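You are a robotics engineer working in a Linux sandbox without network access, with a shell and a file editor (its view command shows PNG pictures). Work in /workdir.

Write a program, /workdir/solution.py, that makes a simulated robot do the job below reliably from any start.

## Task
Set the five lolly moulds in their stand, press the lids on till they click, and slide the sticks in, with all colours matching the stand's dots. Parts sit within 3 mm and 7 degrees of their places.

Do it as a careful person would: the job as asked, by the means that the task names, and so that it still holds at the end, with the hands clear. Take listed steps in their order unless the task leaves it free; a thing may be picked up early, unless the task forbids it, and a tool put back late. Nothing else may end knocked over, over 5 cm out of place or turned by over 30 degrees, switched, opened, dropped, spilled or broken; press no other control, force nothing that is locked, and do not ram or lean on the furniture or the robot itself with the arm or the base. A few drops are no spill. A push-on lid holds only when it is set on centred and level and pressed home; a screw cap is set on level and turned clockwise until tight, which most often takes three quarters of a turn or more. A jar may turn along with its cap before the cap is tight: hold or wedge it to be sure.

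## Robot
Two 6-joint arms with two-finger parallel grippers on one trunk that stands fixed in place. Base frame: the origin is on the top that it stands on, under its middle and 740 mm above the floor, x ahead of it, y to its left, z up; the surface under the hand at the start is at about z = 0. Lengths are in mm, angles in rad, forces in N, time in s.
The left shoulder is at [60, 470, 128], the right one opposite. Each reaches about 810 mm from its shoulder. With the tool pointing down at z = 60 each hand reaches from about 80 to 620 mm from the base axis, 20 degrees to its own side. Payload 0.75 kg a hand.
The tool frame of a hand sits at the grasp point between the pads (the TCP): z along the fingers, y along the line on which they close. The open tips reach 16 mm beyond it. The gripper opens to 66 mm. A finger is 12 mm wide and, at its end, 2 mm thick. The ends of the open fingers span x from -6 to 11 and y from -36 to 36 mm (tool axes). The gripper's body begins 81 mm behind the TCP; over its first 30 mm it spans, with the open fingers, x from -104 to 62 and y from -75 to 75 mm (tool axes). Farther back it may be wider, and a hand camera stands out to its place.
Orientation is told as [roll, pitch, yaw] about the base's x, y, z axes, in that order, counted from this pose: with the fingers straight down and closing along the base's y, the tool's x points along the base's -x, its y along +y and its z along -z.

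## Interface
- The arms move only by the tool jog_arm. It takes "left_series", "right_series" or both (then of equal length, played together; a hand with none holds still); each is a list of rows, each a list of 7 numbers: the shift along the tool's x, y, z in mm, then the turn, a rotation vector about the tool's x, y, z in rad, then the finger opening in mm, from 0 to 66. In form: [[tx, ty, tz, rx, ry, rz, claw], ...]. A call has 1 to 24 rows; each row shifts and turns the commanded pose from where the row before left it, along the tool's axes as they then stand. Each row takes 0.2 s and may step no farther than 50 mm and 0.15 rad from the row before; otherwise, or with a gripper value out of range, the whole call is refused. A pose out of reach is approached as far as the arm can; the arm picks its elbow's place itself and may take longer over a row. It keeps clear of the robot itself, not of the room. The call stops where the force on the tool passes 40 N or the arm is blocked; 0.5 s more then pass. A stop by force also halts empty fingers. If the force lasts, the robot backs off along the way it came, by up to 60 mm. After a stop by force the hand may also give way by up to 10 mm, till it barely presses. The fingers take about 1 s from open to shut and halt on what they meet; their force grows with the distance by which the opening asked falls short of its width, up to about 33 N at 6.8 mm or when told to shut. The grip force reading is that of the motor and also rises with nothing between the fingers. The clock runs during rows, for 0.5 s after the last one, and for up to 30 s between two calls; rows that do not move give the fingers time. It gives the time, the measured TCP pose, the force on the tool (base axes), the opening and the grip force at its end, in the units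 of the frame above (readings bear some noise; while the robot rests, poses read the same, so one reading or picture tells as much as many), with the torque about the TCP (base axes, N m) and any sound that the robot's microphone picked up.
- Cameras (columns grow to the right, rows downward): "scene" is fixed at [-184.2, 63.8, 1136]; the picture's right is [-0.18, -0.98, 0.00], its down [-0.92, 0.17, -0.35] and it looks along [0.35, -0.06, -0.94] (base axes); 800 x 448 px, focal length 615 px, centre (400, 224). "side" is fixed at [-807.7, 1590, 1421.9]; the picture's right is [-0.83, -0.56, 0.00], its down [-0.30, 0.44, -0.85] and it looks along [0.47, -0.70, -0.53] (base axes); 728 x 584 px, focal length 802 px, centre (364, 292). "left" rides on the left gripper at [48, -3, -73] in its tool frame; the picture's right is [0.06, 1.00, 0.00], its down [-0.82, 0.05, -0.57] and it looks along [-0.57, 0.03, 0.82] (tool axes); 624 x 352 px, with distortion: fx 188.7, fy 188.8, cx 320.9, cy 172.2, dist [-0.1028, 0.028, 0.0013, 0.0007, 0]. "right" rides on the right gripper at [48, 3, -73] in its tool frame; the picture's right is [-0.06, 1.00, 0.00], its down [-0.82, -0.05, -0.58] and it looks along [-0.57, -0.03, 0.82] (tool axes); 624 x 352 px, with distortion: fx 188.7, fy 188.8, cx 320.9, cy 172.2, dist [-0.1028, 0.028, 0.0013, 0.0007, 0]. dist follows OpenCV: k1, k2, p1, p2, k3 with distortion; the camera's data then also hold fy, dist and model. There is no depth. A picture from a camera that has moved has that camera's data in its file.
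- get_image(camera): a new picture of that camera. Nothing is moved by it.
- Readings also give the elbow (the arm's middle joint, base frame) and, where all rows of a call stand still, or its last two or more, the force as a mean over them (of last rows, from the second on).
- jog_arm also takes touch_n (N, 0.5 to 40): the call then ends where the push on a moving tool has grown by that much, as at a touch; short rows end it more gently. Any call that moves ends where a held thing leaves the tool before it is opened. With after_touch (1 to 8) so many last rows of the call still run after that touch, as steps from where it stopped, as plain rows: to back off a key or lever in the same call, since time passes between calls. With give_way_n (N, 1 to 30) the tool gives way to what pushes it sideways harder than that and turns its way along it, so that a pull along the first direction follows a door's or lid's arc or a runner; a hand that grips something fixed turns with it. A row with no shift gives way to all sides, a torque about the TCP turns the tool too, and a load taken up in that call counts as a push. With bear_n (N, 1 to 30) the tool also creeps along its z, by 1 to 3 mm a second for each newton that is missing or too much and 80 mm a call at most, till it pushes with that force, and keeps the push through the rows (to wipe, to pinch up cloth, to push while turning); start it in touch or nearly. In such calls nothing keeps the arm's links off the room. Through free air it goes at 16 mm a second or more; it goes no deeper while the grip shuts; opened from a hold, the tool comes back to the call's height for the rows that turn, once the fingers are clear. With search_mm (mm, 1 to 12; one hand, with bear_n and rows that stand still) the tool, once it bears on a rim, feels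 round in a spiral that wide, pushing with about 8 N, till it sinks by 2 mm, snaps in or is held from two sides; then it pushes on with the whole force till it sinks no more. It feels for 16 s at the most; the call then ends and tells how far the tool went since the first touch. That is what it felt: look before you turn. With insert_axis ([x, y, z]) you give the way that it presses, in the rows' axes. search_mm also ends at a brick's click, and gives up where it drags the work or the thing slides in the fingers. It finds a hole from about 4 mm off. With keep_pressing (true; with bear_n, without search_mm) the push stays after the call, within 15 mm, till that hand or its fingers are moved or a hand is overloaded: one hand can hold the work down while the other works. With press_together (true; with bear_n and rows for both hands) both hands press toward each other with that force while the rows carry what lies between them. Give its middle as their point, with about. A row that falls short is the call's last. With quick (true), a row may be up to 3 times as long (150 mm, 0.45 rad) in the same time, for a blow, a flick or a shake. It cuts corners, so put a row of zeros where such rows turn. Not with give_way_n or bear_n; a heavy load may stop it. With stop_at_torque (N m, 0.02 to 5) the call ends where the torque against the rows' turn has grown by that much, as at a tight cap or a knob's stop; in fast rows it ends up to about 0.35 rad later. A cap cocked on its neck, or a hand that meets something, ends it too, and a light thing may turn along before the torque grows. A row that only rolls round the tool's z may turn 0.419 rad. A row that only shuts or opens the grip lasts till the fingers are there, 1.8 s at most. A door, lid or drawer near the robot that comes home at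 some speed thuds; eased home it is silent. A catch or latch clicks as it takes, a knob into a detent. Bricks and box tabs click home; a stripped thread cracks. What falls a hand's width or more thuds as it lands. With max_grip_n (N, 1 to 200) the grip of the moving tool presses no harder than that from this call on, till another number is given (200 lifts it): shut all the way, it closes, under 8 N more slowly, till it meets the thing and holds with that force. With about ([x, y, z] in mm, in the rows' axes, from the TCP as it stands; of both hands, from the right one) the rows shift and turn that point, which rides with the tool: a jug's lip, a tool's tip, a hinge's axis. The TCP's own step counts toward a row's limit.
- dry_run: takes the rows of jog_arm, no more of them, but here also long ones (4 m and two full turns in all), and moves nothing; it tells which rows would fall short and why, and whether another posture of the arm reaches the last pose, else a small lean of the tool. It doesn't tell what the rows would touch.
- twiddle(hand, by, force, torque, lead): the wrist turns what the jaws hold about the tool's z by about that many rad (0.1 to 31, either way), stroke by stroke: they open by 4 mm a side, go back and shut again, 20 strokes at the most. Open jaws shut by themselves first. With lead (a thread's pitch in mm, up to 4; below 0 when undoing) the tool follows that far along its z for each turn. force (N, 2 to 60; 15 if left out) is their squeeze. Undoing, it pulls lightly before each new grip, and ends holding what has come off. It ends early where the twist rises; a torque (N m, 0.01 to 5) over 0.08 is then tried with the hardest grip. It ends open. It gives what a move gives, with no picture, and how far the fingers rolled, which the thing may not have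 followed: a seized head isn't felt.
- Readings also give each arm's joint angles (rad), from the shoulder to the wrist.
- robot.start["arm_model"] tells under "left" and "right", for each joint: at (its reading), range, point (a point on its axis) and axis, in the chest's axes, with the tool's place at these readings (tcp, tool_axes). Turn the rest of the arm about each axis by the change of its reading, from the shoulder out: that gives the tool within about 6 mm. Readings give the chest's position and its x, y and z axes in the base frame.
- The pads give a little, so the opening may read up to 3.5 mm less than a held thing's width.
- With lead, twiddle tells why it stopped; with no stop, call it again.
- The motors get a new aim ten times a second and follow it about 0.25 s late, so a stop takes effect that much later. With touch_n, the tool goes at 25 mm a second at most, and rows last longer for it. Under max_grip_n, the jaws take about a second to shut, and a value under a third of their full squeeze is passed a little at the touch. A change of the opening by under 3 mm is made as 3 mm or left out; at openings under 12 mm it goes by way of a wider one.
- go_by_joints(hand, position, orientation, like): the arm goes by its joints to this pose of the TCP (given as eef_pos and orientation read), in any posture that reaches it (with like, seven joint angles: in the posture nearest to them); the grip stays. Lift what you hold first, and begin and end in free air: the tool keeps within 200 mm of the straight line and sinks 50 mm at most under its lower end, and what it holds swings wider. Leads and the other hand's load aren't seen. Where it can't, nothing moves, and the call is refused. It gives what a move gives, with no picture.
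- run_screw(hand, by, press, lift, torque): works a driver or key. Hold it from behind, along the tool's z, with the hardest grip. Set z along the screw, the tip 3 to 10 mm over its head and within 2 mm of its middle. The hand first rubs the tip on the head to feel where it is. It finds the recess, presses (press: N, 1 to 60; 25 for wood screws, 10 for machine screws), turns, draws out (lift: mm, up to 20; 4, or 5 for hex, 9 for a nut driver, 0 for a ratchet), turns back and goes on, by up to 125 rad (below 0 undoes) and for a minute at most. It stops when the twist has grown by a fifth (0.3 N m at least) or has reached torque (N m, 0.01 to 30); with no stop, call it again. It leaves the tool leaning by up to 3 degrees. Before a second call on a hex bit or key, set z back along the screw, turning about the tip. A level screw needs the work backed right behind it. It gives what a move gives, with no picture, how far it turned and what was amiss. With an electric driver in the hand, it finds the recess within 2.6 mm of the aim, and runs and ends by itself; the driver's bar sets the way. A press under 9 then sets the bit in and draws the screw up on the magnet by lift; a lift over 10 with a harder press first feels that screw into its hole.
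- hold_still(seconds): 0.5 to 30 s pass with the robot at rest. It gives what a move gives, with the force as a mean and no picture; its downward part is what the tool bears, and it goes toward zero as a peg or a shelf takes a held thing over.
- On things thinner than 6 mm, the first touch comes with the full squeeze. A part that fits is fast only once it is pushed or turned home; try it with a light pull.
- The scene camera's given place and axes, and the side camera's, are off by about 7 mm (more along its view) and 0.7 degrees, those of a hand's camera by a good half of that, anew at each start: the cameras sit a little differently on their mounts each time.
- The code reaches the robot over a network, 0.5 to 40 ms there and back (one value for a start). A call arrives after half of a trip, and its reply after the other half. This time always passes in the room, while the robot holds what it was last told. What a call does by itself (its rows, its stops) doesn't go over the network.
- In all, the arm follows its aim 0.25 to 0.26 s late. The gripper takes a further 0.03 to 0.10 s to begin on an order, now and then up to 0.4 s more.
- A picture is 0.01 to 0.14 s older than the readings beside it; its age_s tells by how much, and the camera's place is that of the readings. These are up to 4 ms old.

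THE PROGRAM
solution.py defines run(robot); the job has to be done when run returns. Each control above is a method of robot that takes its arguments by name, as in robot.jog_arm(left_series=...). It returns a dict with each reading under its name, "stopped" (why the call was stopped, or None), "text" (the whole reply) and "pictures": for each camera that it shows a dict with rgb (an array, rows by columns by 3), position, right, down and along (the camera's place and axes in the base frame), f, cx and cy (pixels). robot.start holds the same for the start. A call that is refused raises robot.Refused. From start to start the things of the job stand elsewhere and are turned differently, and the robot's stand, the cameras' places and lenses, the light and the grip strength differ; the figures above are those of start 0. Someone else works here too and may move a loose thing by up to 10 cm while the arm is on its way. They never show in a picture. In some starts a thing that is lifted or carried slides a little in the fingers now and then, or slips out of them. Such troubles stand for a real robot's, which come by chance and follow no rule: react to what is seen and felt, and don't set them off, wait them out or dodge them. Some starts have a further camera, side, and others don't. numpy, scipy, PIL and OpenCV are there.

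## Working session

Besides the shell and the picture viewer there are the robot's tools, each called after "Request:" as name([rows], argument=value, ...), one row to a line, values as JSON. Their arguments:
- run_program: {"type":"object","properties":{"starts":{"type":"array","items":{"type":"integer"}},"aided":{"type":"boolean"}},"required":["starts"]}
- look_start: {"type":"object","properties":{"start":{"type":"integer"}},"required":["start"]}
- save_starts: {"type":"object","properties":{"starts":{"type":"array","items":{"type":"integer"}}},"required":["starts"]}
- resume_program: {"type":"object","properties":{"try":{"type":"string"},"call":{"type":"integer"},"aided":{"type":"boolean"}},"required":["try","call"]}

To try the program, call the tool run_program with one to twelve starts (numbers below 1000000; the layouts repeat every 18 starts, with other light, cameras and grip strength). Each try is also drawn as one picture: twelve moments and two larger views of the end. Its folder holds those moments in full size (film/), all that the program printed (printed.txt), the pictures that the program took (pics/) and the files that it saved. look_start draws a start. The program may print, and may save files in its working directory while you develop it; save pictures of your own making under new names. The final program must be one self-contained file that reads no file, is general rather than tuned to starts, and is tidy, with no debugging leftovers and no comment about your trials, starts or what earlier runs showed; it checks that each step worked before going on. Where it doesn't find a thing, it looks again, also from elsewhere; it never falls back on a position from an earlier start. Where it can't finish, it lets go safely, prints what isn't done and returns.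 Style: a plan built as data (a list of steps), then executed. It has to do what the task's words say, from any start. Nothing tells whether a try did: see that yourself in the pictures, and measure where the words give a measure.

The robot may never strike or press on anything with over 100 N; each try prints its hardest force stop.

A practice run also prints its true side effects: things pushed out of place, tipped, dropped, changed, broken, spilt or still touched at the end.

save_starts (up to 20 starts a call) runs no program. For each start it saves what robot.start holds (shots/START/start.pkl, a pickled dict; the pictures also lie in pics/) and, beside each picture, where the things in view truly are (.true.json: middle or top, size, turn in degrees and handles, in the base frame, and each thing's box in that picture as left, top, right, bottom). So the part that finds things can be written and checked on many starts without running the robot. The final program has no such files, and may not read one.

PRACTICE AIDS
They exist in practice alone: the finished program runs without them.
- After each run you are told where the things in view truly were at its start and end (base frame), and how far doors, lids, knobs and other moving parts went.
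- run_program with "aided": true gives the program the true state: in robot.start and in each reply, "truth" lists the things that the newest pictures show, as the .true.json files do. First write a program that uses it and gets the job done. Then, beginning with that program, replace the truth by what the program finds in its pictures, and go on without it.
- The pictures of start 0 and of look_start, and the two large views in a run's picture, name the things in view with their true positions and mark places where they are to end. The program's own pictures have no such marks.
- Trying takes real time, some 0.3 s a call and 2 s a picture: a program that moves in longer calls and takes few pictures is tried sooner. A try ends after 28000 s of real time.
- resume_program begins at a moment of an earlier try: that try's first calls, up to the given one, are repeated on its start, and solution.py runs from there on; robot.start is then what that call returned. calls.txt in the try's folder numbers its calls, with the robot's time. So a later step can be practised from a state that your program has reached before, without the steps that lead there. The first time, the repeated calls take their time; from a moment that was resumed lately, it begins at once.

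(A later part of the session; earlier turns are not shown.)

```bash
cd /workdir && cat src/f_finding.py src/g_room.py src/h_job.py
```

```text
# ---------------------------------------------------------------- finding things

# A way for a part to rest: its pose when its middle is over the origin, the turn after which it looks the same
# again, and the height and half sizes of the patch that it makes when seen from above.
Rest = namedtuple("Rest", "kind pose period height half")
MOULD_LYING = Rest(MOULD, pose((0, 0, 12), rx(0.07 - np.pi / 2)) @ shift(z=MOULD_LENGTH / 2), 2 * np.pi, 21.0, (20, 42.5))
LID_UPRIGHT = Rest(LID, np.eye(4), np.pi, 12.0, (27, 18))
STICK_STANDING = Rest(STICK, shift(z=STICK_TOP), np.pi, 97.0, (12, 7))
STICK_LYING = Rest(STICK, pose((0, 0, 5), rx(-np.pi / 2)) @ shift(z=HANDLE / 2), 2 * np.pi, 8.0, (10, 22))
RESTS = [MOULD_LYING, LID_UPRIGHT, STICK_STANDING, STICK_LYING]
CARD_LEANING = pose((0, 0, 3), ry(-np.pi / 3)) @ shift(x=148.5)
TABLE = np.array([(-60.0, -660.0), (660.0, 300.0)])


def grid(low, high, step):
    xs, ys = (np.arange(a, b + step / 2, step) for a, b in zip(low, high))
    return np.stack(np.meshgrid(xs, ys, [0.0], indexing="ij"), -1)[:, :, 0]


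def patches(rest, colour, views, behind, region):
    """Poses at which these views, laid over one another from above, show the part's patch; the plainest first."""
    step = 2.5
    points = grid(*region, step) + [0, 0, rest.height]
    rises, count = np.zeros((2, *points.shape[:2])), np.zeros(points.shape[:2])
    for view in views:
        seen = view.sees(points.reshape(-1, 3), behind).reshape(count.shape)
        weight = seen * unit(view.eye - points)[..., 2].clip(0) ** 4
        rise = 8 * np.array(np.gradient(cv2.GaussianBlur(view.sample(view.tint(colour), view.project(points)), (0, 0), 0.8)))
        rises += weight * rise / np.maximum(np.hypot(*rise), 1)
        count += weight
    rises /= count + 0.08
    inflow = -(np.gradient(rises[0], axis=0) + np.gradient(rises[1], axis=1)).astype(np.float32)
    turns, size = np.arange(0, np.pi, np.pi / 18), step * np.ceil(np.hypot(*rest.half) / step)
    window = grid((-size, -size), (size, size), step)
    masks = [np.clip(0.5 + (rest.half - np.abs(window @ rz(turn))[..., :2]).min(2) / step, 0, 1) for turn in turns]
    scores = np.array([cv2.filter2D(inflow, -1, mask) for mask in masks]) * step / (4 * sum(rest.half))
    plain, width = scores.max(0), 2 * int(1.5 * min(rest.half) / step) + 1
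    peaks = np.argwhere((plain > 0.2) & (plain == cv2.dilate(plain, np.ones((width, width), np.uint8))))
    peaks = sorted(map(tuple, peaks), key=lambda peak: -plain[peak])
    return [pose(points[i, j] * [1, 1, 0], rz(turns[scores[:, i, j].argmax()])) for i, j in peaks]


def best_views(views, place, behind, count=3):
    """The views that show this place from nearest and most from above."""
    about = place + np.array([(0, 0, 0), (18, 0, 0), (-18, 0, 0), (0, 18, 0), (0, -18, 0)])
    merits = [view.sees(about, behind).mean() ** 2 * (view.eye - place)[2] / norm(view.eye - place) ** 2.5 for view in views]
    return [views[k] for k in np.argsort(merits)[::-1][:count] if merits[k] > 0.25 * max(merits)]


def fit_resting(rest, guess, views, colour, behind, reaches=(6, 4, 2.5, 1.5, 1)):
    middle = guess @ inv(rest.pose) @ shift(z=rest.height)
    shape = Shape(STICK.shape.solids[:1]) if rest is STICK_STANDING else rest.kind.shape     # the holder hides the blade
    return fit(shape, guess, views, leeway(6, 2, 0.15, 0.01), reaches, colour, behind, frame=middle)


def find(rest, colour, views, behind, region=TABLE, most=1):
    """Parts that rest in this way, as fits, the best first."""
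    found = []
    for place in patches(rest, colour, views, behind, region)[:most + 2]:
        showing = best_views(views, apply(place, (0, 0, rest.height)), behind)
        if showing and all(apart(other.pose @ inv(rest.pose), place)[0] > 2 * min(rest.half) for other in found):
            twins = [place @ rest.pose, place @ HALF_TURN @ rest.pose][:round(rest.period / np.pi)]
            best = max((fit_resting(rest, twin, showing, colour, behind) for twin in twins), key=lambda result: result.match)
            found += [best] if best.match > 0.5 and best.count > 30 else []
    return sorted(found, key=lambda result: -result.match)[:most]


def find_card(views, stand):
    """The instruction card, which leans back somewhere beyond the stand and is lighter than what surrounds it."""
    middle = apply(stand.pose, (220, 0, 0))
    views = best_views(views, middle + [40, 0, 70], [stand], 6)
    poses = [pose(middle, rz(turn)) @ CARD_LEANING for turn in np.arange(-0.24, 0.25, 0.03)]
    shifts = grid((-150, -160), (110, 160), 7.0).reshape(-1, 3)
    rim, outward = (column[::2] for column in (CARD.shape.solids[0].top, CARD.shape.solids[0].normals))
    total, count = np.zeros((2, len(poses), len(shifts)))
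    for k, T in enumerate(poses):
        for view in views:
            inner, outer = (view.project(apply(T, rim + side * outward) + shifts[:, None]) for side in (-6, 6))
            seen = view.shows(inner) & view.shows(outer)
            total[k] += np.sum(seen * np.clip(2 * (view.sample(view.tint(None), inner) - view.sample(view.tint(None), outer)), -1, 1), 1)
            count[k] += seen.sum(1)
    scores = total / (count + 20)
    turn, move = np.unravel_index(scores.argmax(), scores.shape)
    T = pose(shifts[move]) @ poses[turn]
    result = fit(CARD.shape, T, views, leeway(8, 1, 0.04, 0.005), (10, 6, 3), frame=T @ inv(CARD_LEANING))
    return Thing(CARD, result.pose) if scores.max() > 0.3 else None


def find_sticks(views, behind):
    """The holder and the sticks in it, from the row that the plainest sticks make."""
    seats = np.array([(0, k * STICK_PITCH, 0) for k in range(-2, 3)])
    tops = [result.pose[:3, 3] * [1, 1, 0] for colour in HUES for result in find(STICK_STANDING, colour, views, behind)]
    best = (0.0, None, None)
    for a, b in combinations(tops, 2):
        steps = round(norm(b - a) / STICK_PITCH)
        for first in range(len(seats) - steps) if steps and abs(norm(b - a) - steps * STICK_PITCH) < 4 else ():
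            R = rz(heading(b - a) - np.pi / 2)
            T = pose((a + b - R @ (seats[first] + seats[first + steps])) / 2, R)
            handles = apply(T, seats + [0, 0, STICK_TOP - 8])
            showing = best_views(views, handles[2], behind, 4)
            tints = np.array([sum(view.sample(view.tint(colour), view.project(handles)) * view.sees(handles, behind)
                                  for view in showing) for colour in HUES]) / max(len(showing), 1)
            colours, places = linear_sum_assignment(-tints)
            best = max(best, (tints[colours, places].mean(), T, places), key=lambda entry: entry[0])
    score, T, places = best
    if score < 0.45:
        return None, []
    misses = [(seat, top) for seat in seats for top in apply(inv(T), tops) if norm(top - seat) < 8]
    slope, offset = np.polyfit([seat[1] for seat, _ in misses], [top[0] for _, top in misses], 1)
    T = T @ pose((offset, np.mean([top[1] - seat[1] for seat, top in misses]), 0), rz(-slope))
    return Thing(HOLDER, T), [Thing(STICK, T @ pose(seats[k]) @ STICK_STANDING.pose, colour) for colour, k in zip(HUES, places)]


# ---------------------------------------------------------------- keeping clear

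FINGER_SECTIONS = np.array([(-81, -32, 29, 27), (-38, -30, 24, 24), (-25, -21, 19, 18.5), (16, -5, 10, 2.5)])   # z, x from, x to, thickness
HAND_BOXES = [box((-28, 22), (-75, 75), (-106, -81)), box((22, 64), (-22, 22), (-112, -66)),
              box((-116, -28), (-23, 23), (-140, -86)), box((-34, 34), (-34, 34), (-235, -106))]
FINGER_POINTS = np.concatenate([box_points(box((low, high), (0, thickness), (z, z))) for z in np.r_[-81:-20:12, -16:17:4]
                                for low, high, thickness in [[np.interp(z, FINGER_SECTIONS[:, 0], c) for c in FINGER_SECTIONS.T[1:]]]])
HAND_POINTS = np.concatenate([box_points(corners, 16) for corners in HAND_BOXES])
HAND_KIND = Kind("hand", None, HAND_BOXES + [box((-32, 29), (-60, 60), (-81, 16))])
DRUMS = [(0, 0, 46, 70), (0, 0, 30, 900)] + [(60, y, radius, top) for y in (-470, 470) for radius, top in ((100, 10), (62, 150))]
TRUNK = Thing(Kind("trunk", None, [box((x - a * radius, x + a * radius), (y - b * radius, y + b * radius), (0, top))
                                   for x, y, radius, top in DRUMS for a, b in ((1, 0.42), (0.77, 0.77), (0.42, 1))]), np.eye(4))
HOME = {"right": hand_down(300, -400, 290, 0.3), "left": hand_down(280, 350, 290, -0.5)}
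ROOMY = 22.0


def hand_points(opening, load=None):
    """Points on the hand, and on what it holds, in the tool's frame."""
    finger = FINGER_POINTS + [0, opening / 2, 0]
    held = [apply(load.grip, box_points(corners)) for corners in load.thing.kind.boxes] if load else []
    return np.concatenate([finger, finger * [1, -1, 1], HAND_POINTS, *held])


def gap(points, things):
    """The least distance from these points to these things; below 0 if a point is inside one."""
    least, middle = 100.0, (points.min(0) + points.max(0)) / 2
    reach = norm(points - middle).max()
    for thing in things:
        to_own = inv(thing.pose)
        for corners in thing.kind.boxes:
            centre, half = corners.mean(0), np.diff(corners, axis=0)[0] / 2
            if norm(np.maximum(np.abs(apply(to_own, middle) - centre) - half, 0)) < reach + least:
                over = np.abs(apply(to_own, points) - centre) - half
                least = min(least, (norm(np.maximum(over, 0)) + np.minimum(over.max(1), 0)).min())
    return least


def raised(arm, q, height):
    """The same posture with the tool at least this high, drawn in as far as that needs."""
    T = forward(arm.side, q)
    inward = unit((shoulder(arm.side) - T[:3, 3]) * [1, 1, 0])
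    for back in range(0, 260, 20):
        higher = arm.solve(pose(inward * back + [0, 0, max(height - T[2, 3], 0)]) @ T)
        if higher is not None and np.abs(higher - q).max() < 1.5:
            return higher
    return q


def swing(side, start, goal, pace=36.0):
    """Joint angles along the straight line between two postures, easing in and out."""
    poses = [forward(side, q) for q in np.linspace(start, goal, 7)]
    length = sum(max(distance, 330 * angle) for distance, angle in map(apart, poses, poses[1:]))
    steps = np.minimum(np.arange(int(length / pace) + 2) + 1, 2.0)
    shares = np.cumsum(np.minimum(steps, steps[::-1]))
    return [start + (goal - start) * share for share in shares / shares[-1]]


def route(arm, goal, things):
    """A way to these joint angles that keeps clear of the things: straight if that will do, else over them."""
    points = hand_points(arm.width, arm.load)

    def clear(q):
        placed = apply(forward(arm.side, q), points)
        return min(gap(placed, things), placed[:, 2].min() + 10)

    start, home = arm.joints, arm.solve(HOME[arm.side])
    lowest = min(forward(arm.side, q)[2, 3] for q in (start, goal))
    needed = min(ROOMY, clear(start), clear(goal)) - 1.5
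    ways = [[]] + [[raised(arm, start, height), raised(arm, goal, height)] for height in (lowest + 70, 220, 300)]
    ways += [[ways[k][0], home, ways[k][1]] for k in (2, 3)]
    best = (-np.inf, None)
    for way in ways:
        stops = [start] + way + [goal]
        path = [q for a, b in zip(stops, stops[1:]) if np.abs(a - b).max() > 1e-6 for q in swing(arm.side, a, b)]
        least = min(map(clear, path), default=needed)
        if least >= needed:
            return path
        best = max(best, (least, path), key=lambda pair: pair[0])
    if best[0] < min(needed - 2, 8):
        raise Trouble(f"there is no clear way for the {arm.side} arm")
    return best[1]


SIGHT = np.array([-0.12, 0.0, 0.993])     # from the camera to the middle of what the fingers leave in view, tool axes


def leaning(yaw, lean, toward):
    """The tool's axes with the fingers down, turned by yaw, and then leant so that they point toward a heading."""
    return rz(toward) @ ry(-lean) @ rz(yaw - toward) @ DOWN


def gaze(arm, target, distance, axes):
    """The tool's pose with these axes from which the camera has the target in view."""
    return pose(np.asarray(target) - axes @ (distance * SIGHT + arm.mount[:3, 3]), axes)


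def bearing(arm, place):
    return heading(np.asarray(place) - shoulder(arm.side))


# ---------------------------------------------------------------- the job

Load = namedtuple("Load", "thing grip")     # a held thing and its pose in the tool's frame
UNSEEN = Thing(Kind("what is not yet surveyed", None, [box((-100, 900), (-900, 900), (0, 150)),
                                                       box((560, 900), (-900, 900), (0, 270))]), np.eye(4))
# Views of the stand: the tool's turn from the arm's bearing, its lean, the lean's heading from the bearing, the distance.
CALIBRATION_VIEWS = {
    "right": [(-0.9, 0.0, 0, 190), (0.6, 0.0, 0, 270), (1.7, 0.35, 1.6, 230), (0.6, 0.5, 0, 230), (-0.9, 0.4, -1.6, 240),
              (-2.2, 0.2, 3.1, 200), (-0.9, 0.45, 1.2, 250)],
    "left": [(0, 0.7, 0, 300), (0.9, 0.55, 0, 230), (0, 0.6, 0.6, 220), (-1.2, 0.6, 0, 280), (0, 0.6, -0.6, 250),
             (0, 0.9, 0, 240)]}

SURVEY = {"right": [(130, -540), (100, -330), (150, -130), (330, -330), (310, -520), (500, -500), (480, -330), (470, -150)],
          "left": [(460, 120), (450, -60), (300, 120), (290, -30), (150, 120), (150, -60)]}
OTHER_KIT = Thing(Kind("other work", None, [box((250, 600), (330, 800), (0, 150)), box((450, 800), (250, 800), (0, 270))]), np.eye(4))
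MOULD_AREA = np.array([(0.0, -300.0), (640.0, 300.0)])


class Cell:
    """The two arms and what is known of the table."""

    def __init__(self, robot):
        self.arms = self.right, self.left = Arm(robot, "right"), Arm(robot, "left")
        self.fixtures, self.parts = [TRUNK, UNSEEN], []
        self.stand, self.holder, self.colours = None, None, None
        self.placed = {}                                # (kind's name, slot) -> part

    def other(self, arm):
        return self.left if arm is self.right else self.right

    def things(self, *but):
        for arm in self.arms:
            if arm.load:
                arm.load.thing.pose = arm.tool @ arm.load.grip
        return [thing for thing in self.fixtures + self.parts if not thing.lost and thing not in but]

    def screens(self, *but):
        """What may hide something else from view."""
        return [thing for thing in self.things(*but) if thing.kind.shape]

    def around(self, arm, *but):
        """What this arm must keep clear of."""
        return self.things(*but, arm.load and arm.load.thing) + [Thing(HAND_KIND, self.other(arm).tool)]

    def loose(self, kind, colour=None):
        return [part for part in self.parts if part.kind is kind and part.colour == colour and part not in self.placed.values()]

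    def room_at(self, arm, T, *but, opening=None):
        points = hand_points(arm.width if opening is None else opening, arm.load)
        return gap(apply(T, points), self.around(arm, *but))

    def travel(self, arm, T, *but):
        goal = arm.solve(T)
        if goal is None:
            raise Trouble(f"the {arm.side} arm cannot reach there")
        if np.abs(goal - arm.joints).max() > 0.03 or T is not HOME[arm.side]:
            arm.follow(route(arm, goal, self.around(arm, *but)), rest=1)

    def view_of(self, arm, target, distance, turn=0.0, lean=0.0, toward=0.0):
        """Look at a place as asked, or else from farther off or more aslant, as reach and room allow."""
        ahead = bearing(arm, target)
        choices = [(slant, back) for slant in np.arange(-0.6, 0.9, 0.1) for back in range(-60, 150, 20)]
        for slant, back in sorted(choices, key=lambda choice: abs(choice[0]) + abs(choice[1]) / 400):
            axes = rz(ahead) @ ry(-slant) @ leaning(turn, lean, toward)
            T = gaze(arm, target, distance + back, axes)
            if arm.solve(T, margin=0.12) is not None and self.room_at(arm, T) > ROOMY:
                self.travel(arm, T)
                return arm.look()
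        return None

    def views_over(self, arm, places, distance=330):
        views = [self.view_of(arm, (x, y, 10), distance, turn=-bearing(arm, (x, y, 0))) for x, y in places]
        return [view for view in views if view]


def get_ready(cell):
    for arm in (cell.left, cell.right):
        arm.white = white_balance([arm.robot.start["pictures"][arm.side]["rgb"]])
        arm.reset_aim()
        cell.travel(arm, HOME[arm.side])


def find_stand(cell):
    """Find the stand and its colours, and calibrate both arms on its dots."""
    arms, sightings = cell.arms, []
    for x, y in [(x, y) for y in (-220, -60, -380) for x in (335, 410, 250)]:
        view = cell.view_of(cell.right, (x, y, STAND_TOP), 300, turn=-bearing(cell.right, (x, y, 0)))
        if view:
            cell.right.white = white_balance([view.raw])
            view.update(cell.right)
            place, pairs = match_dots(find_spots(view))
            if pairs:
                break
    else:
        raise Trouble("the stand was not found")
    sightings.append((view, pairs))
    hues = np.array([np.mean([spot.hue for dot, spot in pairs.items() if dot // 2 == slot]) for slot in range(len(SLOTS))])
    cell.colours = [list(HUES)[rank] for rank in np.argsort(np.argsort(hues))]
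    for count, arm in enumerate(arms, 1):
        for turn, lean, toward, distance in CALIBRATION_VIEWS[arm.side]:
            target = apply(place, (0, 0 if arm is cell.right else 40, STAND_TOP))
            view = cell.view_of(arm, target, distance, turn, lean, toward)
            if view:
                arm.white = white_balance([v.raw for v, _ in sightings if v.side == arm.side] + [view.raw])
                view.update(arm)
                _, pairs = match_dots(find_spots(view), hues)
                sightings += [(view, pairs)] if pairs else []
        place, miss = calibrate(arms[:count], sightings, place)
        if miss > 0.6 or sum(view.side == arm.side for view, _ in sightings) < 3:
            raise Trouble(f"the {arm.side} arm could not be calibrated")
        cell.travel(arm, HOME[arm.side])
    cell.stand = Thing(STAND, place)


def survey(cell):
    """Find the card, the sticks, the lids and the moulds."""
    views = {}
    for arm in (cell.right, cell.left):
        views[arm.side] = cell.views_over(arm, SURVEY[arm.side])
        cell.travel(arm, HOME[arm.side])
    card = find_card(views["right"] + views["left"], cell.stand)
    if card is None:
        raise Trouble("the card was not found")
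    cell.holder, sticks = find_sticks(views["right"], [cell.stand, card])
    if cell.holder is None:
        raise Trouble("the sticks were not found")
    behind = [cell.stand, card, cell.holder]
    cell.fixtures, cell.parts = [TRUNK, OTHER_KIT, *behind], sticks
    for rest, colour, side, area, count in [(LID_UPRIGHT, colour, "right", TABLE, 1) for colour in HUES] + [
            (MOULD_LYING, None, "left", MOULD_AREA, len(SLOTS))]:
        found = find(rest, colour, views[side], behind + sticks, area, count)
        cell.parts = cell.parts + [Thing(rest.kind, result.pose, colour) for result in found]
        cell.parts += [Thing(rest.kind, shift(*area.mean(0)), colour, lost=True) for _ in range(count - len(found))]
```

```bash
cd /workdir && cat src/i_handling.py src/j_fitting.py src/z_run.py
```

```text
# ---------------------------------------------------------------- picking up and handing over

Grip = namedtuple("Grip", "pose opening cost")      # the part's pose in the tool's frame; how wide to open for it
HOVER = 75.0
PAD = 3.5                                           # the pads' middle along the tool's x
SQUEEZE = 18.0
ON_SIDE = np.array([[0, 0, 1], [1, 0, 0], [0, 1, 0]])
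FROM_ABOVE = np.diag([1.0, -1.0, -1.0])
MEETING = pose((260, 50, 165), leaning(*np.radians([120, 45, 30])))


def grips(depth, along, axes, quarters, openings, tilts=(0.0,)):
    """Grips with the part's z in the given way, for each of its quarter turns. The first opening is the best."""
    return [Grip(shift(PAD, 0, depth + 6 * abs(tilt)) @ turned(ry(tilt)) @ pose((along, 0, 0), axes @ rz(quarter * np.pi / 2)),
                 opening, 20 * abs(tilt) + 2.5 * rank)
            for quarter in quarters for tilt in tilts for rank, opening in enumerate(openings)]


TILTS = np.array([0, -1, 1, -2, 2, -3, 3]) / 10
TOP_GRIPS = {"mould": grips(1, 0, FROM_ABOVE, (0, 2), (48, 38)),
             "lid": grips(19, 0, FROM_ABOVE, (0, 2), (54, 44), 1.5 * TILTS) + grips(19, 0, FROM_ABOVE, (1, 3), (OPEN, 61), 1.5 * TILTS),
             "stick": grips(-4, 0, FROM_ABOVE, (0, 2), (24, 19))}
SIDE_GRIPS = {"mould": grips(8, 50, ON_SIDE, (0, 2), (OPEN, 54), TILTS),
              "lid": [],
              "stick": grips(12.5, 36, ON_SIDE, (0, 2), (40, 30), TILTS)}


def either_way(grips):
    return grips + [grip._replace(pose=shift(x=PAD) @ HALF_TURN @ shift(x=-PAD) @ grip.pose, cost=grip.cost + 1) for grip in grips]


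def choose_grip(cell, arm, part, grips):
    """The grip from above that is in reach and leaves the most room; None if there is none."""
    best = (-np.inf, None)
    for grip in grips:
        poses = [part.pose @ inv(grip.pose) @ shift(z=-back) for back in (0, HOVER / 2, HOVER)]
        postures = [arm.solve(T, margin=0.1) if T[2, 2] < -0.75 else None for T in poses]
        if all(q is not None for q in postures):
            cost = grip.cost + 0.3 * abs(postures[0][5] - postures[0][0])
            if 12 - cost > best[0]:
                room = min(cell.room_at(arm, T, part, opening=grip.opening) for T in poses)
                if room > 1.5:
                    best = max(best, (min(room, 12) - cost, grip), key=lambda pair: pair[0])
    return best[1]


def middle(part):
    return apply(part.pose, part.kind.boxes[0].mean(0) if part.kind is not MOULD else (0, 0, -MOULD_LENGTH / 2))


def locate(cell, part, views):
    """Refine a resting part's pose."""
    result = fit(part.kind.shape, part.pose, views, leeway(6, 2, 0.15, 0.01), (6, 4, 2.5, 1.5, 1), part.colour,
                 cell.screens(part), frame=pose(middle(part)))
    if result.match < 0.55 or result.count < 30:
        part.lost = True
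        raise Trouble(f"the {part} is not where it was")
    part.pose = result.pose


def search(cell, part):
    """Look for a lost part where it last was, then round about, then all over the table."""
    last, views = middle(part)[:2], []
    ring = [last + 130 * np.array([np.cos(a), np.sin(a)]) for a in np.arange(6) * np.pi / 3]
    for places, reach in (([last + (0, 50), last - (0, 50)], 160), (ring, 300), (SURVEY["right"] + SURVEY["left"], 1000)):
        for arm in cell.arms:
            mine = [place for place in places if (place[1] > -90) == (arm is cell.left)]
            views += cell.views_over(arm, mine)
            cell.travel(arm, HOME[arm.side])
        area = np.clip([last - reach, last + reach], *TABLE)
        found = [(result.match, Thing(part.kind, result.pose)) for rest in RESTS if rest.kind is part.kind
                 for result in find(rest, part.colour, views, cell.screens(), area, 3)]
        found = [(match, thing) for match, thing in found if gap(middle(thing)[None], cell.things(cell.holder)) > 0]
        if found:
            part.pose, part.lost = max(found, key=lambda pair: pair[0])[1].pose, False
            return
    raise Trouble(f"the {part} was not found")


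def check_hold(cell, arm):
    """Measure how the held part sits in the fingers, and give the view."""
    part, view = arm.load.thing, arm.look()
    result = fit(part.kind.shape, view.tool @ arm.load.grip, [view], [4, 1, 4, 0.02, 0.12, 0.02], (6, 4, 2.5, 1.5, 1),
                 part.colour, frame=view.tool @ shift(PAD, 0, 8))
    if result.match < 0.45:
        raise Trouble(f"the {part} is not seen in the fingers")
    arm.load = Load(part, inv(view.tool) @ result.pose)
    return view


def close_on(arm, part, grip):
    """Shut the fingers on a part that lies between them."""
    across = np.abs(grip.pose[1, :3]) @ np.diff(part.kind.boxes[0], axis=0)[0]
    arm.grip(0, max_grip_n=SQUEEZE)
    if not across - 11 < arm.width < across + 3 or arm.width < 6:
        arm.grip(grip.opening)
        return False
    arm.load = Load(part, inv(arm.tool) @ part.pose)
    return True


def let_go(arm, by=8.0, back=45.0):
    """Open the fingers a little and draw the hand back."""
    part = arm.load.thing
    part.pose, arm.load = arm.tool @ arm.load.grip, None
    arm.grip(min(arm.width + by, OPEN))
    arm.move(arm.tool @ shift(z=-back), pace=20, rest=1)


def pick(cell, arm, part, grip):
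    tool_at = lambda back: part.pose @ inv(grip.pose) @ shift(z=-back)
    cell.travel(cell.other(arm), HOME[cell.other(arm).side])
    arm.opening = grip.opening
    cell.travel(arm, tool_at(HOVER))
    views = []
    for back in (36, 1):
        views.append(arm.look())
        locate(cell, part, views)
        arm.move(tool_at(back), pace=18, rest=1)
    arm.settle(tool_at(0), 1.5)
    if not close_on(arm, part, grip):
        part.lost = True
        raise Trouble(f"the {part} was not between the fingers")
    arm.move(tool_at(HOVER), pace=20, rest=1)


def put_down(cell, arm):
    """Lay the held part on a free spot of the table that both hands reach."""
    check_hold(cell, arm)
    part, best = arm.load.thing, (8.0, None)
    for rest, twin, yaw in product(RESTS, (np.eye(4), HALF_TURN), np.radians([0, 30, -30, 90, -90, 180])):
        T = turned(rz(yaw)) @ rest.pose @ twin @ inv(arm.load.grip)
        if rest.kind is part.kind and rest is not STICK_STANDING and T[2, 2] < -0.8:
            for spot in grid((160, -40), (320, 40), 40).reshape(-1, 3):
                there = pose(spot) @ T
                if all(arm.solve(there @ shift(z=-back), 0.1) is not None for back in (0, HOVER)):
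                    merit = min(cell.room_at(arm, there, opening=OPEN), 40) - 3 * abs(yaw) - norm(spot - (240, 0, 0)) / 30
                    best = max(best, (merit, there), key=lambda pair: pair[0])
    if best[1] is None:
        raise Trouble(f"there is no free spot for the {part}")
    cell.travel(arm, best[1] @ shift(z=-HOVER))
    arm.move(shift(z=-1) @ best[1], pace=12, rest=1, free=False)
    let_go(arm, 12, HOVER)


def hand_over(cell):
    """Pass what the left hand holds to the right hand, which takes it by its top."""
    giver, taker = cell.left, cell.right
    part = giver.load.thing
    grip = TOP_GRIPS[part.kind.name][0]
    held = giver.load.grip if giver.load.grip[2, 1] > 0 else giver.load.grip @ HALF_TURN
    giver.load = Load(part, held @ HALF_TURN)
    cell.travel(giver, MEETING @ grip.pose @ inv(giver.load.grip))
    check_hold(cell, giver)
    tool_at = lambda back: giver.tool @ giver.load.grip @ inv(grip.pose) @ shift(z=-back)
    taker.opening = grip.opening
    cell.travel(taker, tool_at(70))
    taker.move(tool_at(32), pace=20, rest=1)
    result = fit(part.kind.shape, giver.tool @ giver.load.grip, [taker.look()], leeway(3, 3, 0.02, 0.02), (6, 4, 2.5, 1.5, 1), part.colour)
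    if result.match < 0.45:
        raise Trouble(f"the {part} is not seen in the other hand")
    part.pose = result.pose
    taker.move(part.pose @ inv(grip.pose), pace=15, rest=1)
    taker.settle(part.pose @ inv(grip.pose), 1.5)
    if not close_on(taker, part, grip):
        raise Trouble(f"the {part} was not between the fingers")
    let_go(giver, 20, 70)
    cell.travel(giver, HOME["left"])


def fetch(cell, part):
    """Get a part into the right hand, held by its top."""
    right, left, name = cell.right, cell.left, part.kind.name
    while not (right.load or left.load):
        if part.lost:
            search(cell, part)
        ways = [(right, TOP_GRIPS[name], False), (left, SIDE_GRIPS[name], False),
                (right, either_way(SIDE_GRIPS[name]), True), (left, either_way(SIDE_GRIPS[name]) + TOP_GRIPS[name], True)]
        for arm, choices, shuttle in ways:
            if grip := choose_grip(cell, arm, part, choices):
                pick(cell, arm, part, grip)
                if shuttle:
                    put_down(cell, arm)
                break
        else:
            raise Trouble(f"there is no way to grip the {part}")
    if left.load:
        hand_over(cell)


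# ---------------------------------------------------------------- fitting the parts

# How a part sits: on what, how far its origin is above that one's, how far it sinks after it enters, and its lowest point.
Seat = namedtuple("Seat", "under height depth lowest")
SEATS = {"mould": Seat(None, STAND_TOP + COLLAR, MOULD_LENGTH - COLLAR, -MOULD_LENGTH),
         "lid": Seat("mould", -4.5, 4.5, 0.0),
         "stick": Seat("lid", LID_FLOOR + HANDLE, STICK_LENGTH - HANDLE, -STICK_LENGTH)}
PRESS_GRIP = pose((PAD, 0, 16 + LID_FLOOR), FROM_ABOVE)     # a lid, when the fingertips stand in its tray


def seat_pose(cell, name, slot):
    seat = SEATS[name]
    base = cell.placed[seat.under, slot].pose if seat.under else cell.stand.pose @ shift(y=SLOTS[slot])
    return base @ shift(z=seat.height)


def move_stand(cell, T):
    for part in cell.placed.values():
        part.pose = T @ inv(cell.stand.pose) @ part.pose
    cell.stand.pose = T


def locate_stand(cell, view):
    result = fit(STAND_FACE, cell.stand.pose, [view], leeway(3, 2, 0.02), (5, 3, 1.5, 1), behind=cell.screens(cell.stand),
                 frame=cell.stand.pose @ shift(z=STAND_TOP))
    if result.match < 0.5:
        raise Trouble("the stand is not where it was")
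    move_stand(cell, result.pose)


def locate_seated(cell, part, slot, view):
    """Refine the pose of a part that should be in its seat. Tells whether it is."""
    seat = seat_pose(cell, part.kind.name, slot)
    result = fit(part.kind.shape, seat, [view], leeway(1.5, 1, 0.03, 0.01), (4, 2.5, 1.5, 1), part.colour, cell.screens(part))
    distance, angle = apart(seat, result.pose)
    off = to_vector(inv(seat) @ result.pose)
    part.pose = seat @ pose((*off[:2], 0), rz(off[5]))
    return result.match > 0.5 and distance < 2.5 and angle < 0.07


def facing(cell, arm, T, grip, lift):
    """Of a seat's two poses that look the same, the one that suits the hand better."""
    def merit(twin):
        tool = twin @ inv(grip)
        q = arm.solve(shift(z=lift) @ tool, 0.15)
        return -np.inf if q is None or arm.solve(tool, 0.15) is None else -abs(q[5])
    return max((np.eye(4), HALF_TURN), key=lambda half: merit(T @ half))


def insert(cell, part, slot):
    """Lower the part that the right hand holds into its seat, and let go."""
    arm, name = cell.right, part.kind.name
    seat = SEATS[name]
    half = facing(cell, arm, seat_pose(cell, name, slot), arm.load.grip, seat.depth + 30)
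    tool_at = lambda height: seat_pose(cell, name, slot) @ half @ shift(z=height) @ inv(arm.load.grip)
    height_now = lambda: (inv(seat_pose(cell, name, slot)) @ arm.tool @ arm.load.grip)[2, 3]
    cell.travel(arm, tool_at(seat.depth + 38) @ shift(x=-45))
    view = check_hold(cell, arm)
    locate_stand(cell, view)
    if seat.under and not locate_seated(cell, cell.placed[seat.under, slot], slot, view):
        raise Trouble(f"the {cell.placed[seat.under, slot]} is not seen in its seat")
    arm.follow(arm.line_to(tool_at(seat.depth + 22), 20))
    arm.move(tool_at(seat.depth + 5), pace=10, rest=1)
    arm.settle(tool_at(seat.depth + 4), 0.9, apply(arm.load.grip, (0, 0, seat.lowest)), tries=4)
    arm.move(tool_at(seat.depth - 8), pace=5, rest=1, free=False)
    if height_now() > seat.depth - 2.8:
        raise Trouble(f"the {part} caught on the rim")
    if seat.depth > 8:
        arm.move(tool_at(-3), pace=10, rest=1, free=False)
        if height_now() > 3.5:
            raise Trouble(f"the {part} did not go all the way in")
    let_go(arm)
    view = arm.look()
    locate_stand(cell, view)
    if not locate_seated(cell, part, slot, view):
        part.lost = True
        raise Trouble(f"the {part} is not in its seat")
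    cell.placed[name, slot] = part


def set_mould(cell, slot):
    def readiness(mould):
        held = any(arm.load and arm.load.thing is mould for arm in cell.arms)
        handy = not mould.lost and choose_grip(cell, cell.left, mould, SIDE_GRIPS["mould"]) is not None
        return held, not mould.lost, handy, -norm(middle(mould) - MEETING[:3, 3])
    loose = cell.loose(MOULD)
    mould = next((mould for mould in loose if mould.lost), None) or max(loose, key=readiness)
    fetch(cell, mould)
    insert(cell, mould, slot)


def set_lid(cell, slot):
    lid, = cell.loose(LID, cell.colours[slot])
    fetch(cell, lid)
    insert(cell, lid, slot)


def press_lid(cell, slot):
    """Press on the lid's tray with the fingertips, ever harder, till it clicks."""
    arm, lid = cell.right, cell.placed["lid", slot]
    half = nearer_twin(lid.pose, arm.tool @ PRESS_GRIP) if abs(arm.tool[:3, 0] @ lid.pose[:3, 0]) > 0.9 else None
    T = (lid.pose @ facing(cell, arm, lid.pose, PRESS_GRIP, 40) if half is None else half) @ inv(PRESS_GRIP)
    arm.opening, arm.heard = 13.0, ""
    cell.travel(arm, T @ shift(z=-30))
    arm.move(T @ shift(z=-11), pace=10, rest=1)
    arm.settle(T @ shift(z=-10), 1.8, tries=3)
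    for depth in (6, 11, 15, 18, 21, 24):
        arm.move(T @ shift(z=depth), pace=8, rest=2, free=False)
        if "snap" in arm.heard or arm.reply["right_wrist_force"][2] > 31:
            break
    arm.move(T @ shift(z=-40), pace=15, free=False)
    if "snap" not in arm.heard:
        raise Trouble(f"the {lid} did not click")


def slide_stick(cell, slot):
    stick, = cell.loose(STICK, cell.colours[slot])
    fetch(cell, stick)
    insert(cell, stick, slot)


def clear_hands(cell):
    for arm in cell.arms:
        cell.travel(arm, HOME[arm.side])


def recover(cell):
    """Note what has left the fingers, and draw the hands back into free air."""
    for arm in cell.arms:
        arm.send([], rest=2)
        if arm.load and arm.width < 5:
            arm.load.thing.pose, arm.load.thing.lost, arm.load = arm.tool @ arm.load.grip, True, None
            arm.grip(30)
        if cell.room_at(arm, arm.tool) < ROOMY:
            arm.move(arm.tool @ shift(z=-60), pace=15, free=False)


# ---------------------------------------------------------------- the plan

Step = namedtuple("Step", "action slot")
TRIES = 5

PLAN = ([Step(get_ready, None), Step(find_stand, None), Step(survey, None)]
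        + [Step(set_mould, slot) for slot in range(len(SLOTS))]
        + [Step(action, slot) for slot in range(len(SLOTS)) for action in (set_lid, press_lid)]
        + [Step(slide_stick, slot) for slot in range(len(SLOTS))]
        + [Step(clear_hands, None)])


def carry_out(cell, step):
    """Try a step, and again after a mishap. Tells whether it was done."""
    for _ in range(TRIES):
        try:
            step.action(cell) if step.slot is None else step.action(cell, step.slot)
            return True
        except Trouble as trouble:
            print(f"{step.action.__name__} {step.slot}: {trouble}")
            recover(cell)
    return False


def run(robot):
    cell = Cell(robot)
    for step in PLAN:
        if not carry_out(cell, step):
            print("not done")
            return
```

```bash
cd /workdir && cat dev/common_tail.py dev/tail_run.py dev/build.py dev/core.py dev/harness.py dev/fits.py; ls runs runs/017_start2 runs/017_start2/ck
```

```text
import os, time, traceback
LOG=dict(n=0,ims=[])
def draw(view,items,size=300,pad=10,behind=(),label=''):
    U=[view.outline(s,T,behind) for s,T in items]; u=np.concatenate([x[1] for x in U])
    if len(u)==0: u=np.array([[0,0],[624,352.]])
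    c=(u.min(0)+u.max(0))/2; w=(u.max(0)-u.min(0)).max()+2*pad; k=size/w; A=np.array([[k,0,size/2-k*c[0]],[0,k,size/2-k*c[1]]])
    im=cv2.warpAffine(view.raw[:,:,::-1].copy(),A,(size,size),flags=cv2.INTER_CUBIC)
    for e,u,n,w in U:
        for a,o in zip(u@A[:,:2].T+A[:,2],e.outer): cv2.circle(im,tuple(np.round(a*8).astype(int).tolist()),7,(0,255,0) if o else (255,255,0),-1,cv2.LINE_AA,3)
    cv2.putText(im,str(label),(3,size-6),0,.45,(0,0,0),3); cv2.putText(im,str(label),(3,size-6),0,.45,(0,255,255),1)
    return im
def note(*a):
    LOG.setdefault('f',open('log.txt','w')) if 'f' not in LOG else 0
    print(LOG['base']+LOG['robot'].n,*a,file=LOG['f'],flush=True)
def fmt(v): return '['+' '.join('%.1f'%x for x in v[:3])+' | '+' '.join('%.1f'%np.degrees(x) for x in v[3:])+']'
def instrument(robot,base):
    LOG['robot']=robot; LOG['base']=base; G=globals(); fit0=G['fit']
    if getattr(fit0,'wrapped',0): return
    def fit1(shape,guess,views,lee,reaches=(4,2.5,1.5,1),colour=None,behind=(),frame=None,**k):
        r=fit0(shape,guess,views,lee,reaches,colour,behind,frame,**k); f=sys._getframe(1); who=f.f_code.co_name
        if who in('fit_resting','<genexpr>','<listcomp>'): who=f.f_back.f_code.co_name
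        if who not in('find','<genexpr>','find_card'):
            F=guess if frame is None else frame; n=LOG['base']+LOG['robot'].n; LOG['n']+=1
            note('fit',who,colour,'m %.2f n %d'%(r.match,r.count),fmt(to_vector(inv(F)@r.pose@inv(guess)@F)),'at',r.pose[:3,3].round(1))
            os.makedirs('fits',exist_ok=True); cv2.imwrite('fits/%04d_%03d_%s.jpg'%(n,LOG['n'],who),draw(views[-1],[(shape,r.pose)],behind=behind,label='%d %s %.2f'%(n,who,r.match)))
        return r
    fit1.wrapped=1; G['fit']=fit1
    grip0=Arm.grip
    def grip1(s,o,**k):
        r=grip0(s,o,**k); note('grip',s.side,o,k,'->',s.width,s.grip_force,s.reply['stopped']); return r
    Arm.grip=grip1
    note0=Arm.note
    def note1(s,reply):
        note0(s,reply)
        if reply.get('stopped'): note('STOP',s.side,reply['stopped'])
        for l in reply['text'].splitlines():
            if 'sound' in l or 'heard' in l: note('SOUND',l[:200])
    Arm.note=note1
    settle0=Arm.settle
    def settle1(s,T,*a,**k):
        n=LOG['robot'].n; r=settle0(s,T,*a,**k); note('settle',s.side,LOG['robot'].n-n,fmt(to_vector(inv(T)@s.tool))); return r
    Arm.settle=settle1
def ckpt(cell,tag=''):
    n=LOG['base']+LOG['robot'].n; os.makedirs('ck',exist_ok=True)
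    for a in (cell.right,cell.left): a.reply=dict(a.reply,pictures={})
    dump(cell,'ck/%d.pkl'%n,globals()); note('== ckpt',tag)
def begin(robot,resume=None):
    if not isinstance(robot,Replay): robot=Recorder(robot)
    instrument(robot,int(os.path.basename(resume)[:-4]) if resume else 0)
    return undump('/workdir/runs/'+resume,globals(),robot) if resume else Cell(robot)
def run(robot):
    cell=begin(robot,RESUME); first=getattr(cell,'step',0); t0=time.time()
    G=globals(); rec0=recover
    def rec1(cell):
        note('TROUBLE',sys.exc_info()[1]); rec0(cell); ckpt(cell,'recovered')
    G['recover']=rec1
    for k,step in enumerate(PLAN):
        if k<first: continue
        cell.step=k
        if k>2: ckpt(cell,'%s %s t=%d'%(step.action.__name__,step.slot,time.time()-t0))
        if not carry_out(cell,step): print('NOT DONE',step.action.__name__,step.slot); return
    print('ALL DONE')
"""python3 dev/build.py [tail.py [RESUME]]: concatenate src into solution.py, with a development tail if given."""
import glob,sys
s=''.join(open(f).read() for f in sorted(glob.glob('/workdir/src/*.py')))
if len(sys.argv)>1:
    s+='\n\nimport sys; sys.path.insert(0,"/workdir/dev")\nfrom harness import *\nnp.set_printoptions(precision=3,suppress=True,linewidth=200)\n'
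    s+='RESUME=%r\n'%(sys.argv[2] if len(sys.argv)>2 else None)+open('/workdir/dev/common_tail.py').read()+open(sys.argv[1]).read()
open('/workdir/solution.py','w').write(s)
import glob,sys,pickle,os,time
sys.path.insert(0,'/workdir/dev')
for f in sorted(glob.glob('/workdir/src/*.py')): exec(compile(open(f).read(),f,'exec'),globals())
from mont import montage
np.set_printoptions(precision=3,suppress=True,linewidth=200)
def draw(view,items,size=480,pad=10,behind=(),full=False,label=''):
    """items: list of (shape,T)"""
    U=[view.outline(s,T,behind) for s,T in items]; u=np.concatenate([x[1] for x in U]) if U else np.zeros((0,2))
    if full or len(u)==0: k=size/352; A=np.array([[k,0,0],[0,k,0]],float); wh=(int(624*k),size)
    else: c=(u.min(0)+u.max(0))/2; w=(u.max(0)-u.min(0)).max()+2*pad; k=size/w; A=np.array([[k,0,size/2-k*c[0]],[0,k,size/2-k*c[1]]]); wh=(size,size)
    src=view.raw[:,:,::-1].copy(); edge=cv2.dilate(view.clear,np.ones((3,3),np.uint8))-view.clear; src[edge>0]=(src[edge>0]*.5+[100,0,100]).astype(np.uint8)
    im=cv2.warpAffine(src,A,wh,flags=cv2.INTER_CUBIC)
    for e,u,n,w in U:
        for a,o in zip(u@A[:,:2].T+A[:,2],e.outer): cv2.circle(im,tuple(np.round(a*8).astype(int).tolist()),7 if full else 9,(0,255,0) if o else (255,255,0),-1,cv2.LINE_AA,3)
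    cv2.putText(im,str(label),(5,size-8),0,.55,(0,0,0),4); cv2.putText(im,str(label),(5,size-8),0,.55,(0,255,255),1)
    return im
class Fake: pass
def fake_arm(side,pic,T,width=66):
    a=Fake(); a.side=side; a.given_mount=a.mount=inv(T)@read_camera(pic); a.offsets=np.zeros(6); a.white=np.ones(3); a.width=width; a.read=inverse(side,T); return a
def survey(d):
    D=pickle.load(open(d+'/survey.pkl','rb')); arms={}
    for side,x in D['arms'].items():
        a=arms[side]=Fake(); a.__dict__.update(x); a.side=side; a.load=None
    V=[]
    for f in D['views']:
        a=arms[f['side']]; a.read=f['read']; a.width=f['width']; V.append(View(dict(f['pic'],rgb=cv2.imdecode(f['pic']['rgb'],1)),a))
    D['V']=V; D['arm']=arms; D['start']=int(d.split('start')[-1]); return D
def surveys(): return sorted([os.path.dirname(f) for f in glob.glob('/workdir/runs/*/survey.pkl')],key=lambda d:int(d.split('start')[-1]))
def truth(k):
    T={}
    for f in glob.glob(f'/workdir/shots/{k%18}/pics/*.true.json'):
        for t in __import__('json').load(open(f))['things']: T[(t['name'],tuple(t['centre']))]=t
    return list(T.values())
from harness import load,unpack,undump,Replay,End
def fmt(v): return '['+' '.join('%.1f'%x for x in v[:3])+' | '+' '.join('%.1f'%np.degrees(x) for x in v[3:])+']'
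def views_of(run,ck=None,base=0):
    """call number -> View, using the calibration of a checkpoint"""
    d=glob.glob('/workdir/runs/'+run+'*')[0]
    ck='/workdir/runs/'+ck if ck else sorted(glob.glob(d+'/ck/*.pkl'),key=lambda f:int(os.path.basename(f)[:-4]))[0]
    cell=undump(ck,globals(),None); out={}; width={'left':66,'right':66}
    for n,(m,k,r) in enumerate(load(d)):
        if isinstance(r,str): continue
        for s in width: width[s]=r.get(s+'_width',width[s])
        if m=='get_image' and k['camera'] in width:
            a=getattr(cell,k['camera']); p=unpack(r)['pictures'][a.side]; a.read=inverse(a.side,read_camera(p)@inv(a.given_mount)); a.width=width[a.side]; out[base+n]=View(p,a)
    return cell,out
"""Recording and replay of robot calls, for development."""
import pickle, cv2, numpy as np, time, sys
def pack(r):
    r=dict(r); r['pictures']={k:dict(p,rgb=cv2.imencode('.png',np.ascontiguousarray(p['rgb']),[cv2.IMWRITE_PNG_COMPRESSION,1])[1]) for k,p in (r.get('pictures') or {}).items()}; return r
def unpack(r):
    r=dict(r); r['pictures']={k:dict(p,rgb=cv2.imdecode(p['rgb'],1)) for k,p in r['pictures'].items()}; return r
class Recorder:
    def __init__(s,robot,name='rec.pkl'):
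        s.r=robot; s.Refused=robot.Refused; s.start=robot.start; s.f=open(name,'wb'); s.n=0; s.put(('start',{},pack(robot.start)))
    def put(s,x): pickle.dump(x,s.f); s.f.flush()
    def __getattr__(s,m):
        def call(**kw):
            s.n+=1
            try: r=getattr(s.r,m)(**kw)
            except s.Refused as e: s.put((m,kw,str(e))); raise
            s.put((m,kw,pack(r))); return r
        return call
def load(d):
    out=[]; f=open(d+'/rec.pkl','rb')
    while True:
        try: out.append(pickle.load(f))
        except EOFError: return out
class End(BaseException): pass
class Replay:
    class Refused(Exception): pass
    def __init__(s,d,strict=True,stop=None):
        s.log=load(d); s.start=unpack(s.log[0][2]); s.n=0; s.strict=strict; s.stop=stop
    def __getattr__(s,m):
        def call(**kw):
            s.n+=1
            if s.n>=len(s.log) or (s.stop and s.n>s.stop): raise End(f'end {s.n}')
            name,k,r=s.log[s.n]
            if name!=m: raise End(f'diverged at {s.n}: {m} instead of {name}')
            if s.strict:
                for a in kw:
                    if a.endswith('_series') and (a not in k or np.shape(kw[a])!=np.shape(k[a]) or np.abs(np.array(kw[a])-k[a]).max()>.5): raise End(f'rows differ at {s.n}')
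            if isinstance(r,str): raise s.Refused(r)
            return unpack(r)
        return call

import io, types
def dump(obj, path, G):
    """Pickle program state; classes, kinds and the robot are stored by name."""
    names={id(v):k for k,v in G.items() if isinstance(v,type) and getattr(v,'__module__',None)==G.get('__name__','builtins') or type(v).__name__ in('Kind','Rest') or k in('TRUNK','UNSEEN','OTHER_KIT')}
    class P(pickle.Pickler):
        def persistent_id(s,o):
            if isinstance(o,(Recorder,Replay)): return 'ROBOT'
            return names.get(id(o))
    P(open(path,'wb')).dump(obj)
def undump(path, G, robot):
    class U(pickle.Unpickler):
        def persistent_load(s,k): return robot if k=='ROBOT' else G[k]
    return U(open(path,'rb')).load()
import sys,glob,cv2,os
sys.path.insert(0,'/workdir/dev')
from mont import montage
d=glob.glob('/workdir/runs/'+sys.argv[1]+'*')[0]; a,b=(int(sys.argv[2]),int(sys.argv[3])) if len(sys.argv)>3 else (0,99999)
F=[f for f in sorted(glob.glob(d+'/fits/*.jpg')) if a<=int(os.path.basename(f)[:4])<=b and (len(sys.argv)<5 or sys.argv[4] in f)][:20]
montage([cv2.imread(f) for f in F],min(5,len(F)) if len(F)>8 else min(4,len(F)),'/workdir/v/a.png')
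runs:
002_start2
003_start2
004_start2
005_start2
006_start2
007_start0
007_start1
007_start3
007_start4
007_start5
007_start6
007_start7
007_start8
007_start9
008_start1
009_start1
010_start1
011_start1
012_start1
013_start1
014_start1
015_start1
016_start0
016_start2
017_start0
017_start10
017_start11
017_start2

runs/017_start2:
calls.txt
ck
film
film.png
fits
log.txt
pics
printed.txt
rec.pkl
solution.py

runs/017_start2/ck:
119.pkl
123.pkl
133.pkl
164.pkl
195.pkl
206.pkl
219.pkl
229.pkl
242.pkl
64.pkl
96.pkl
```

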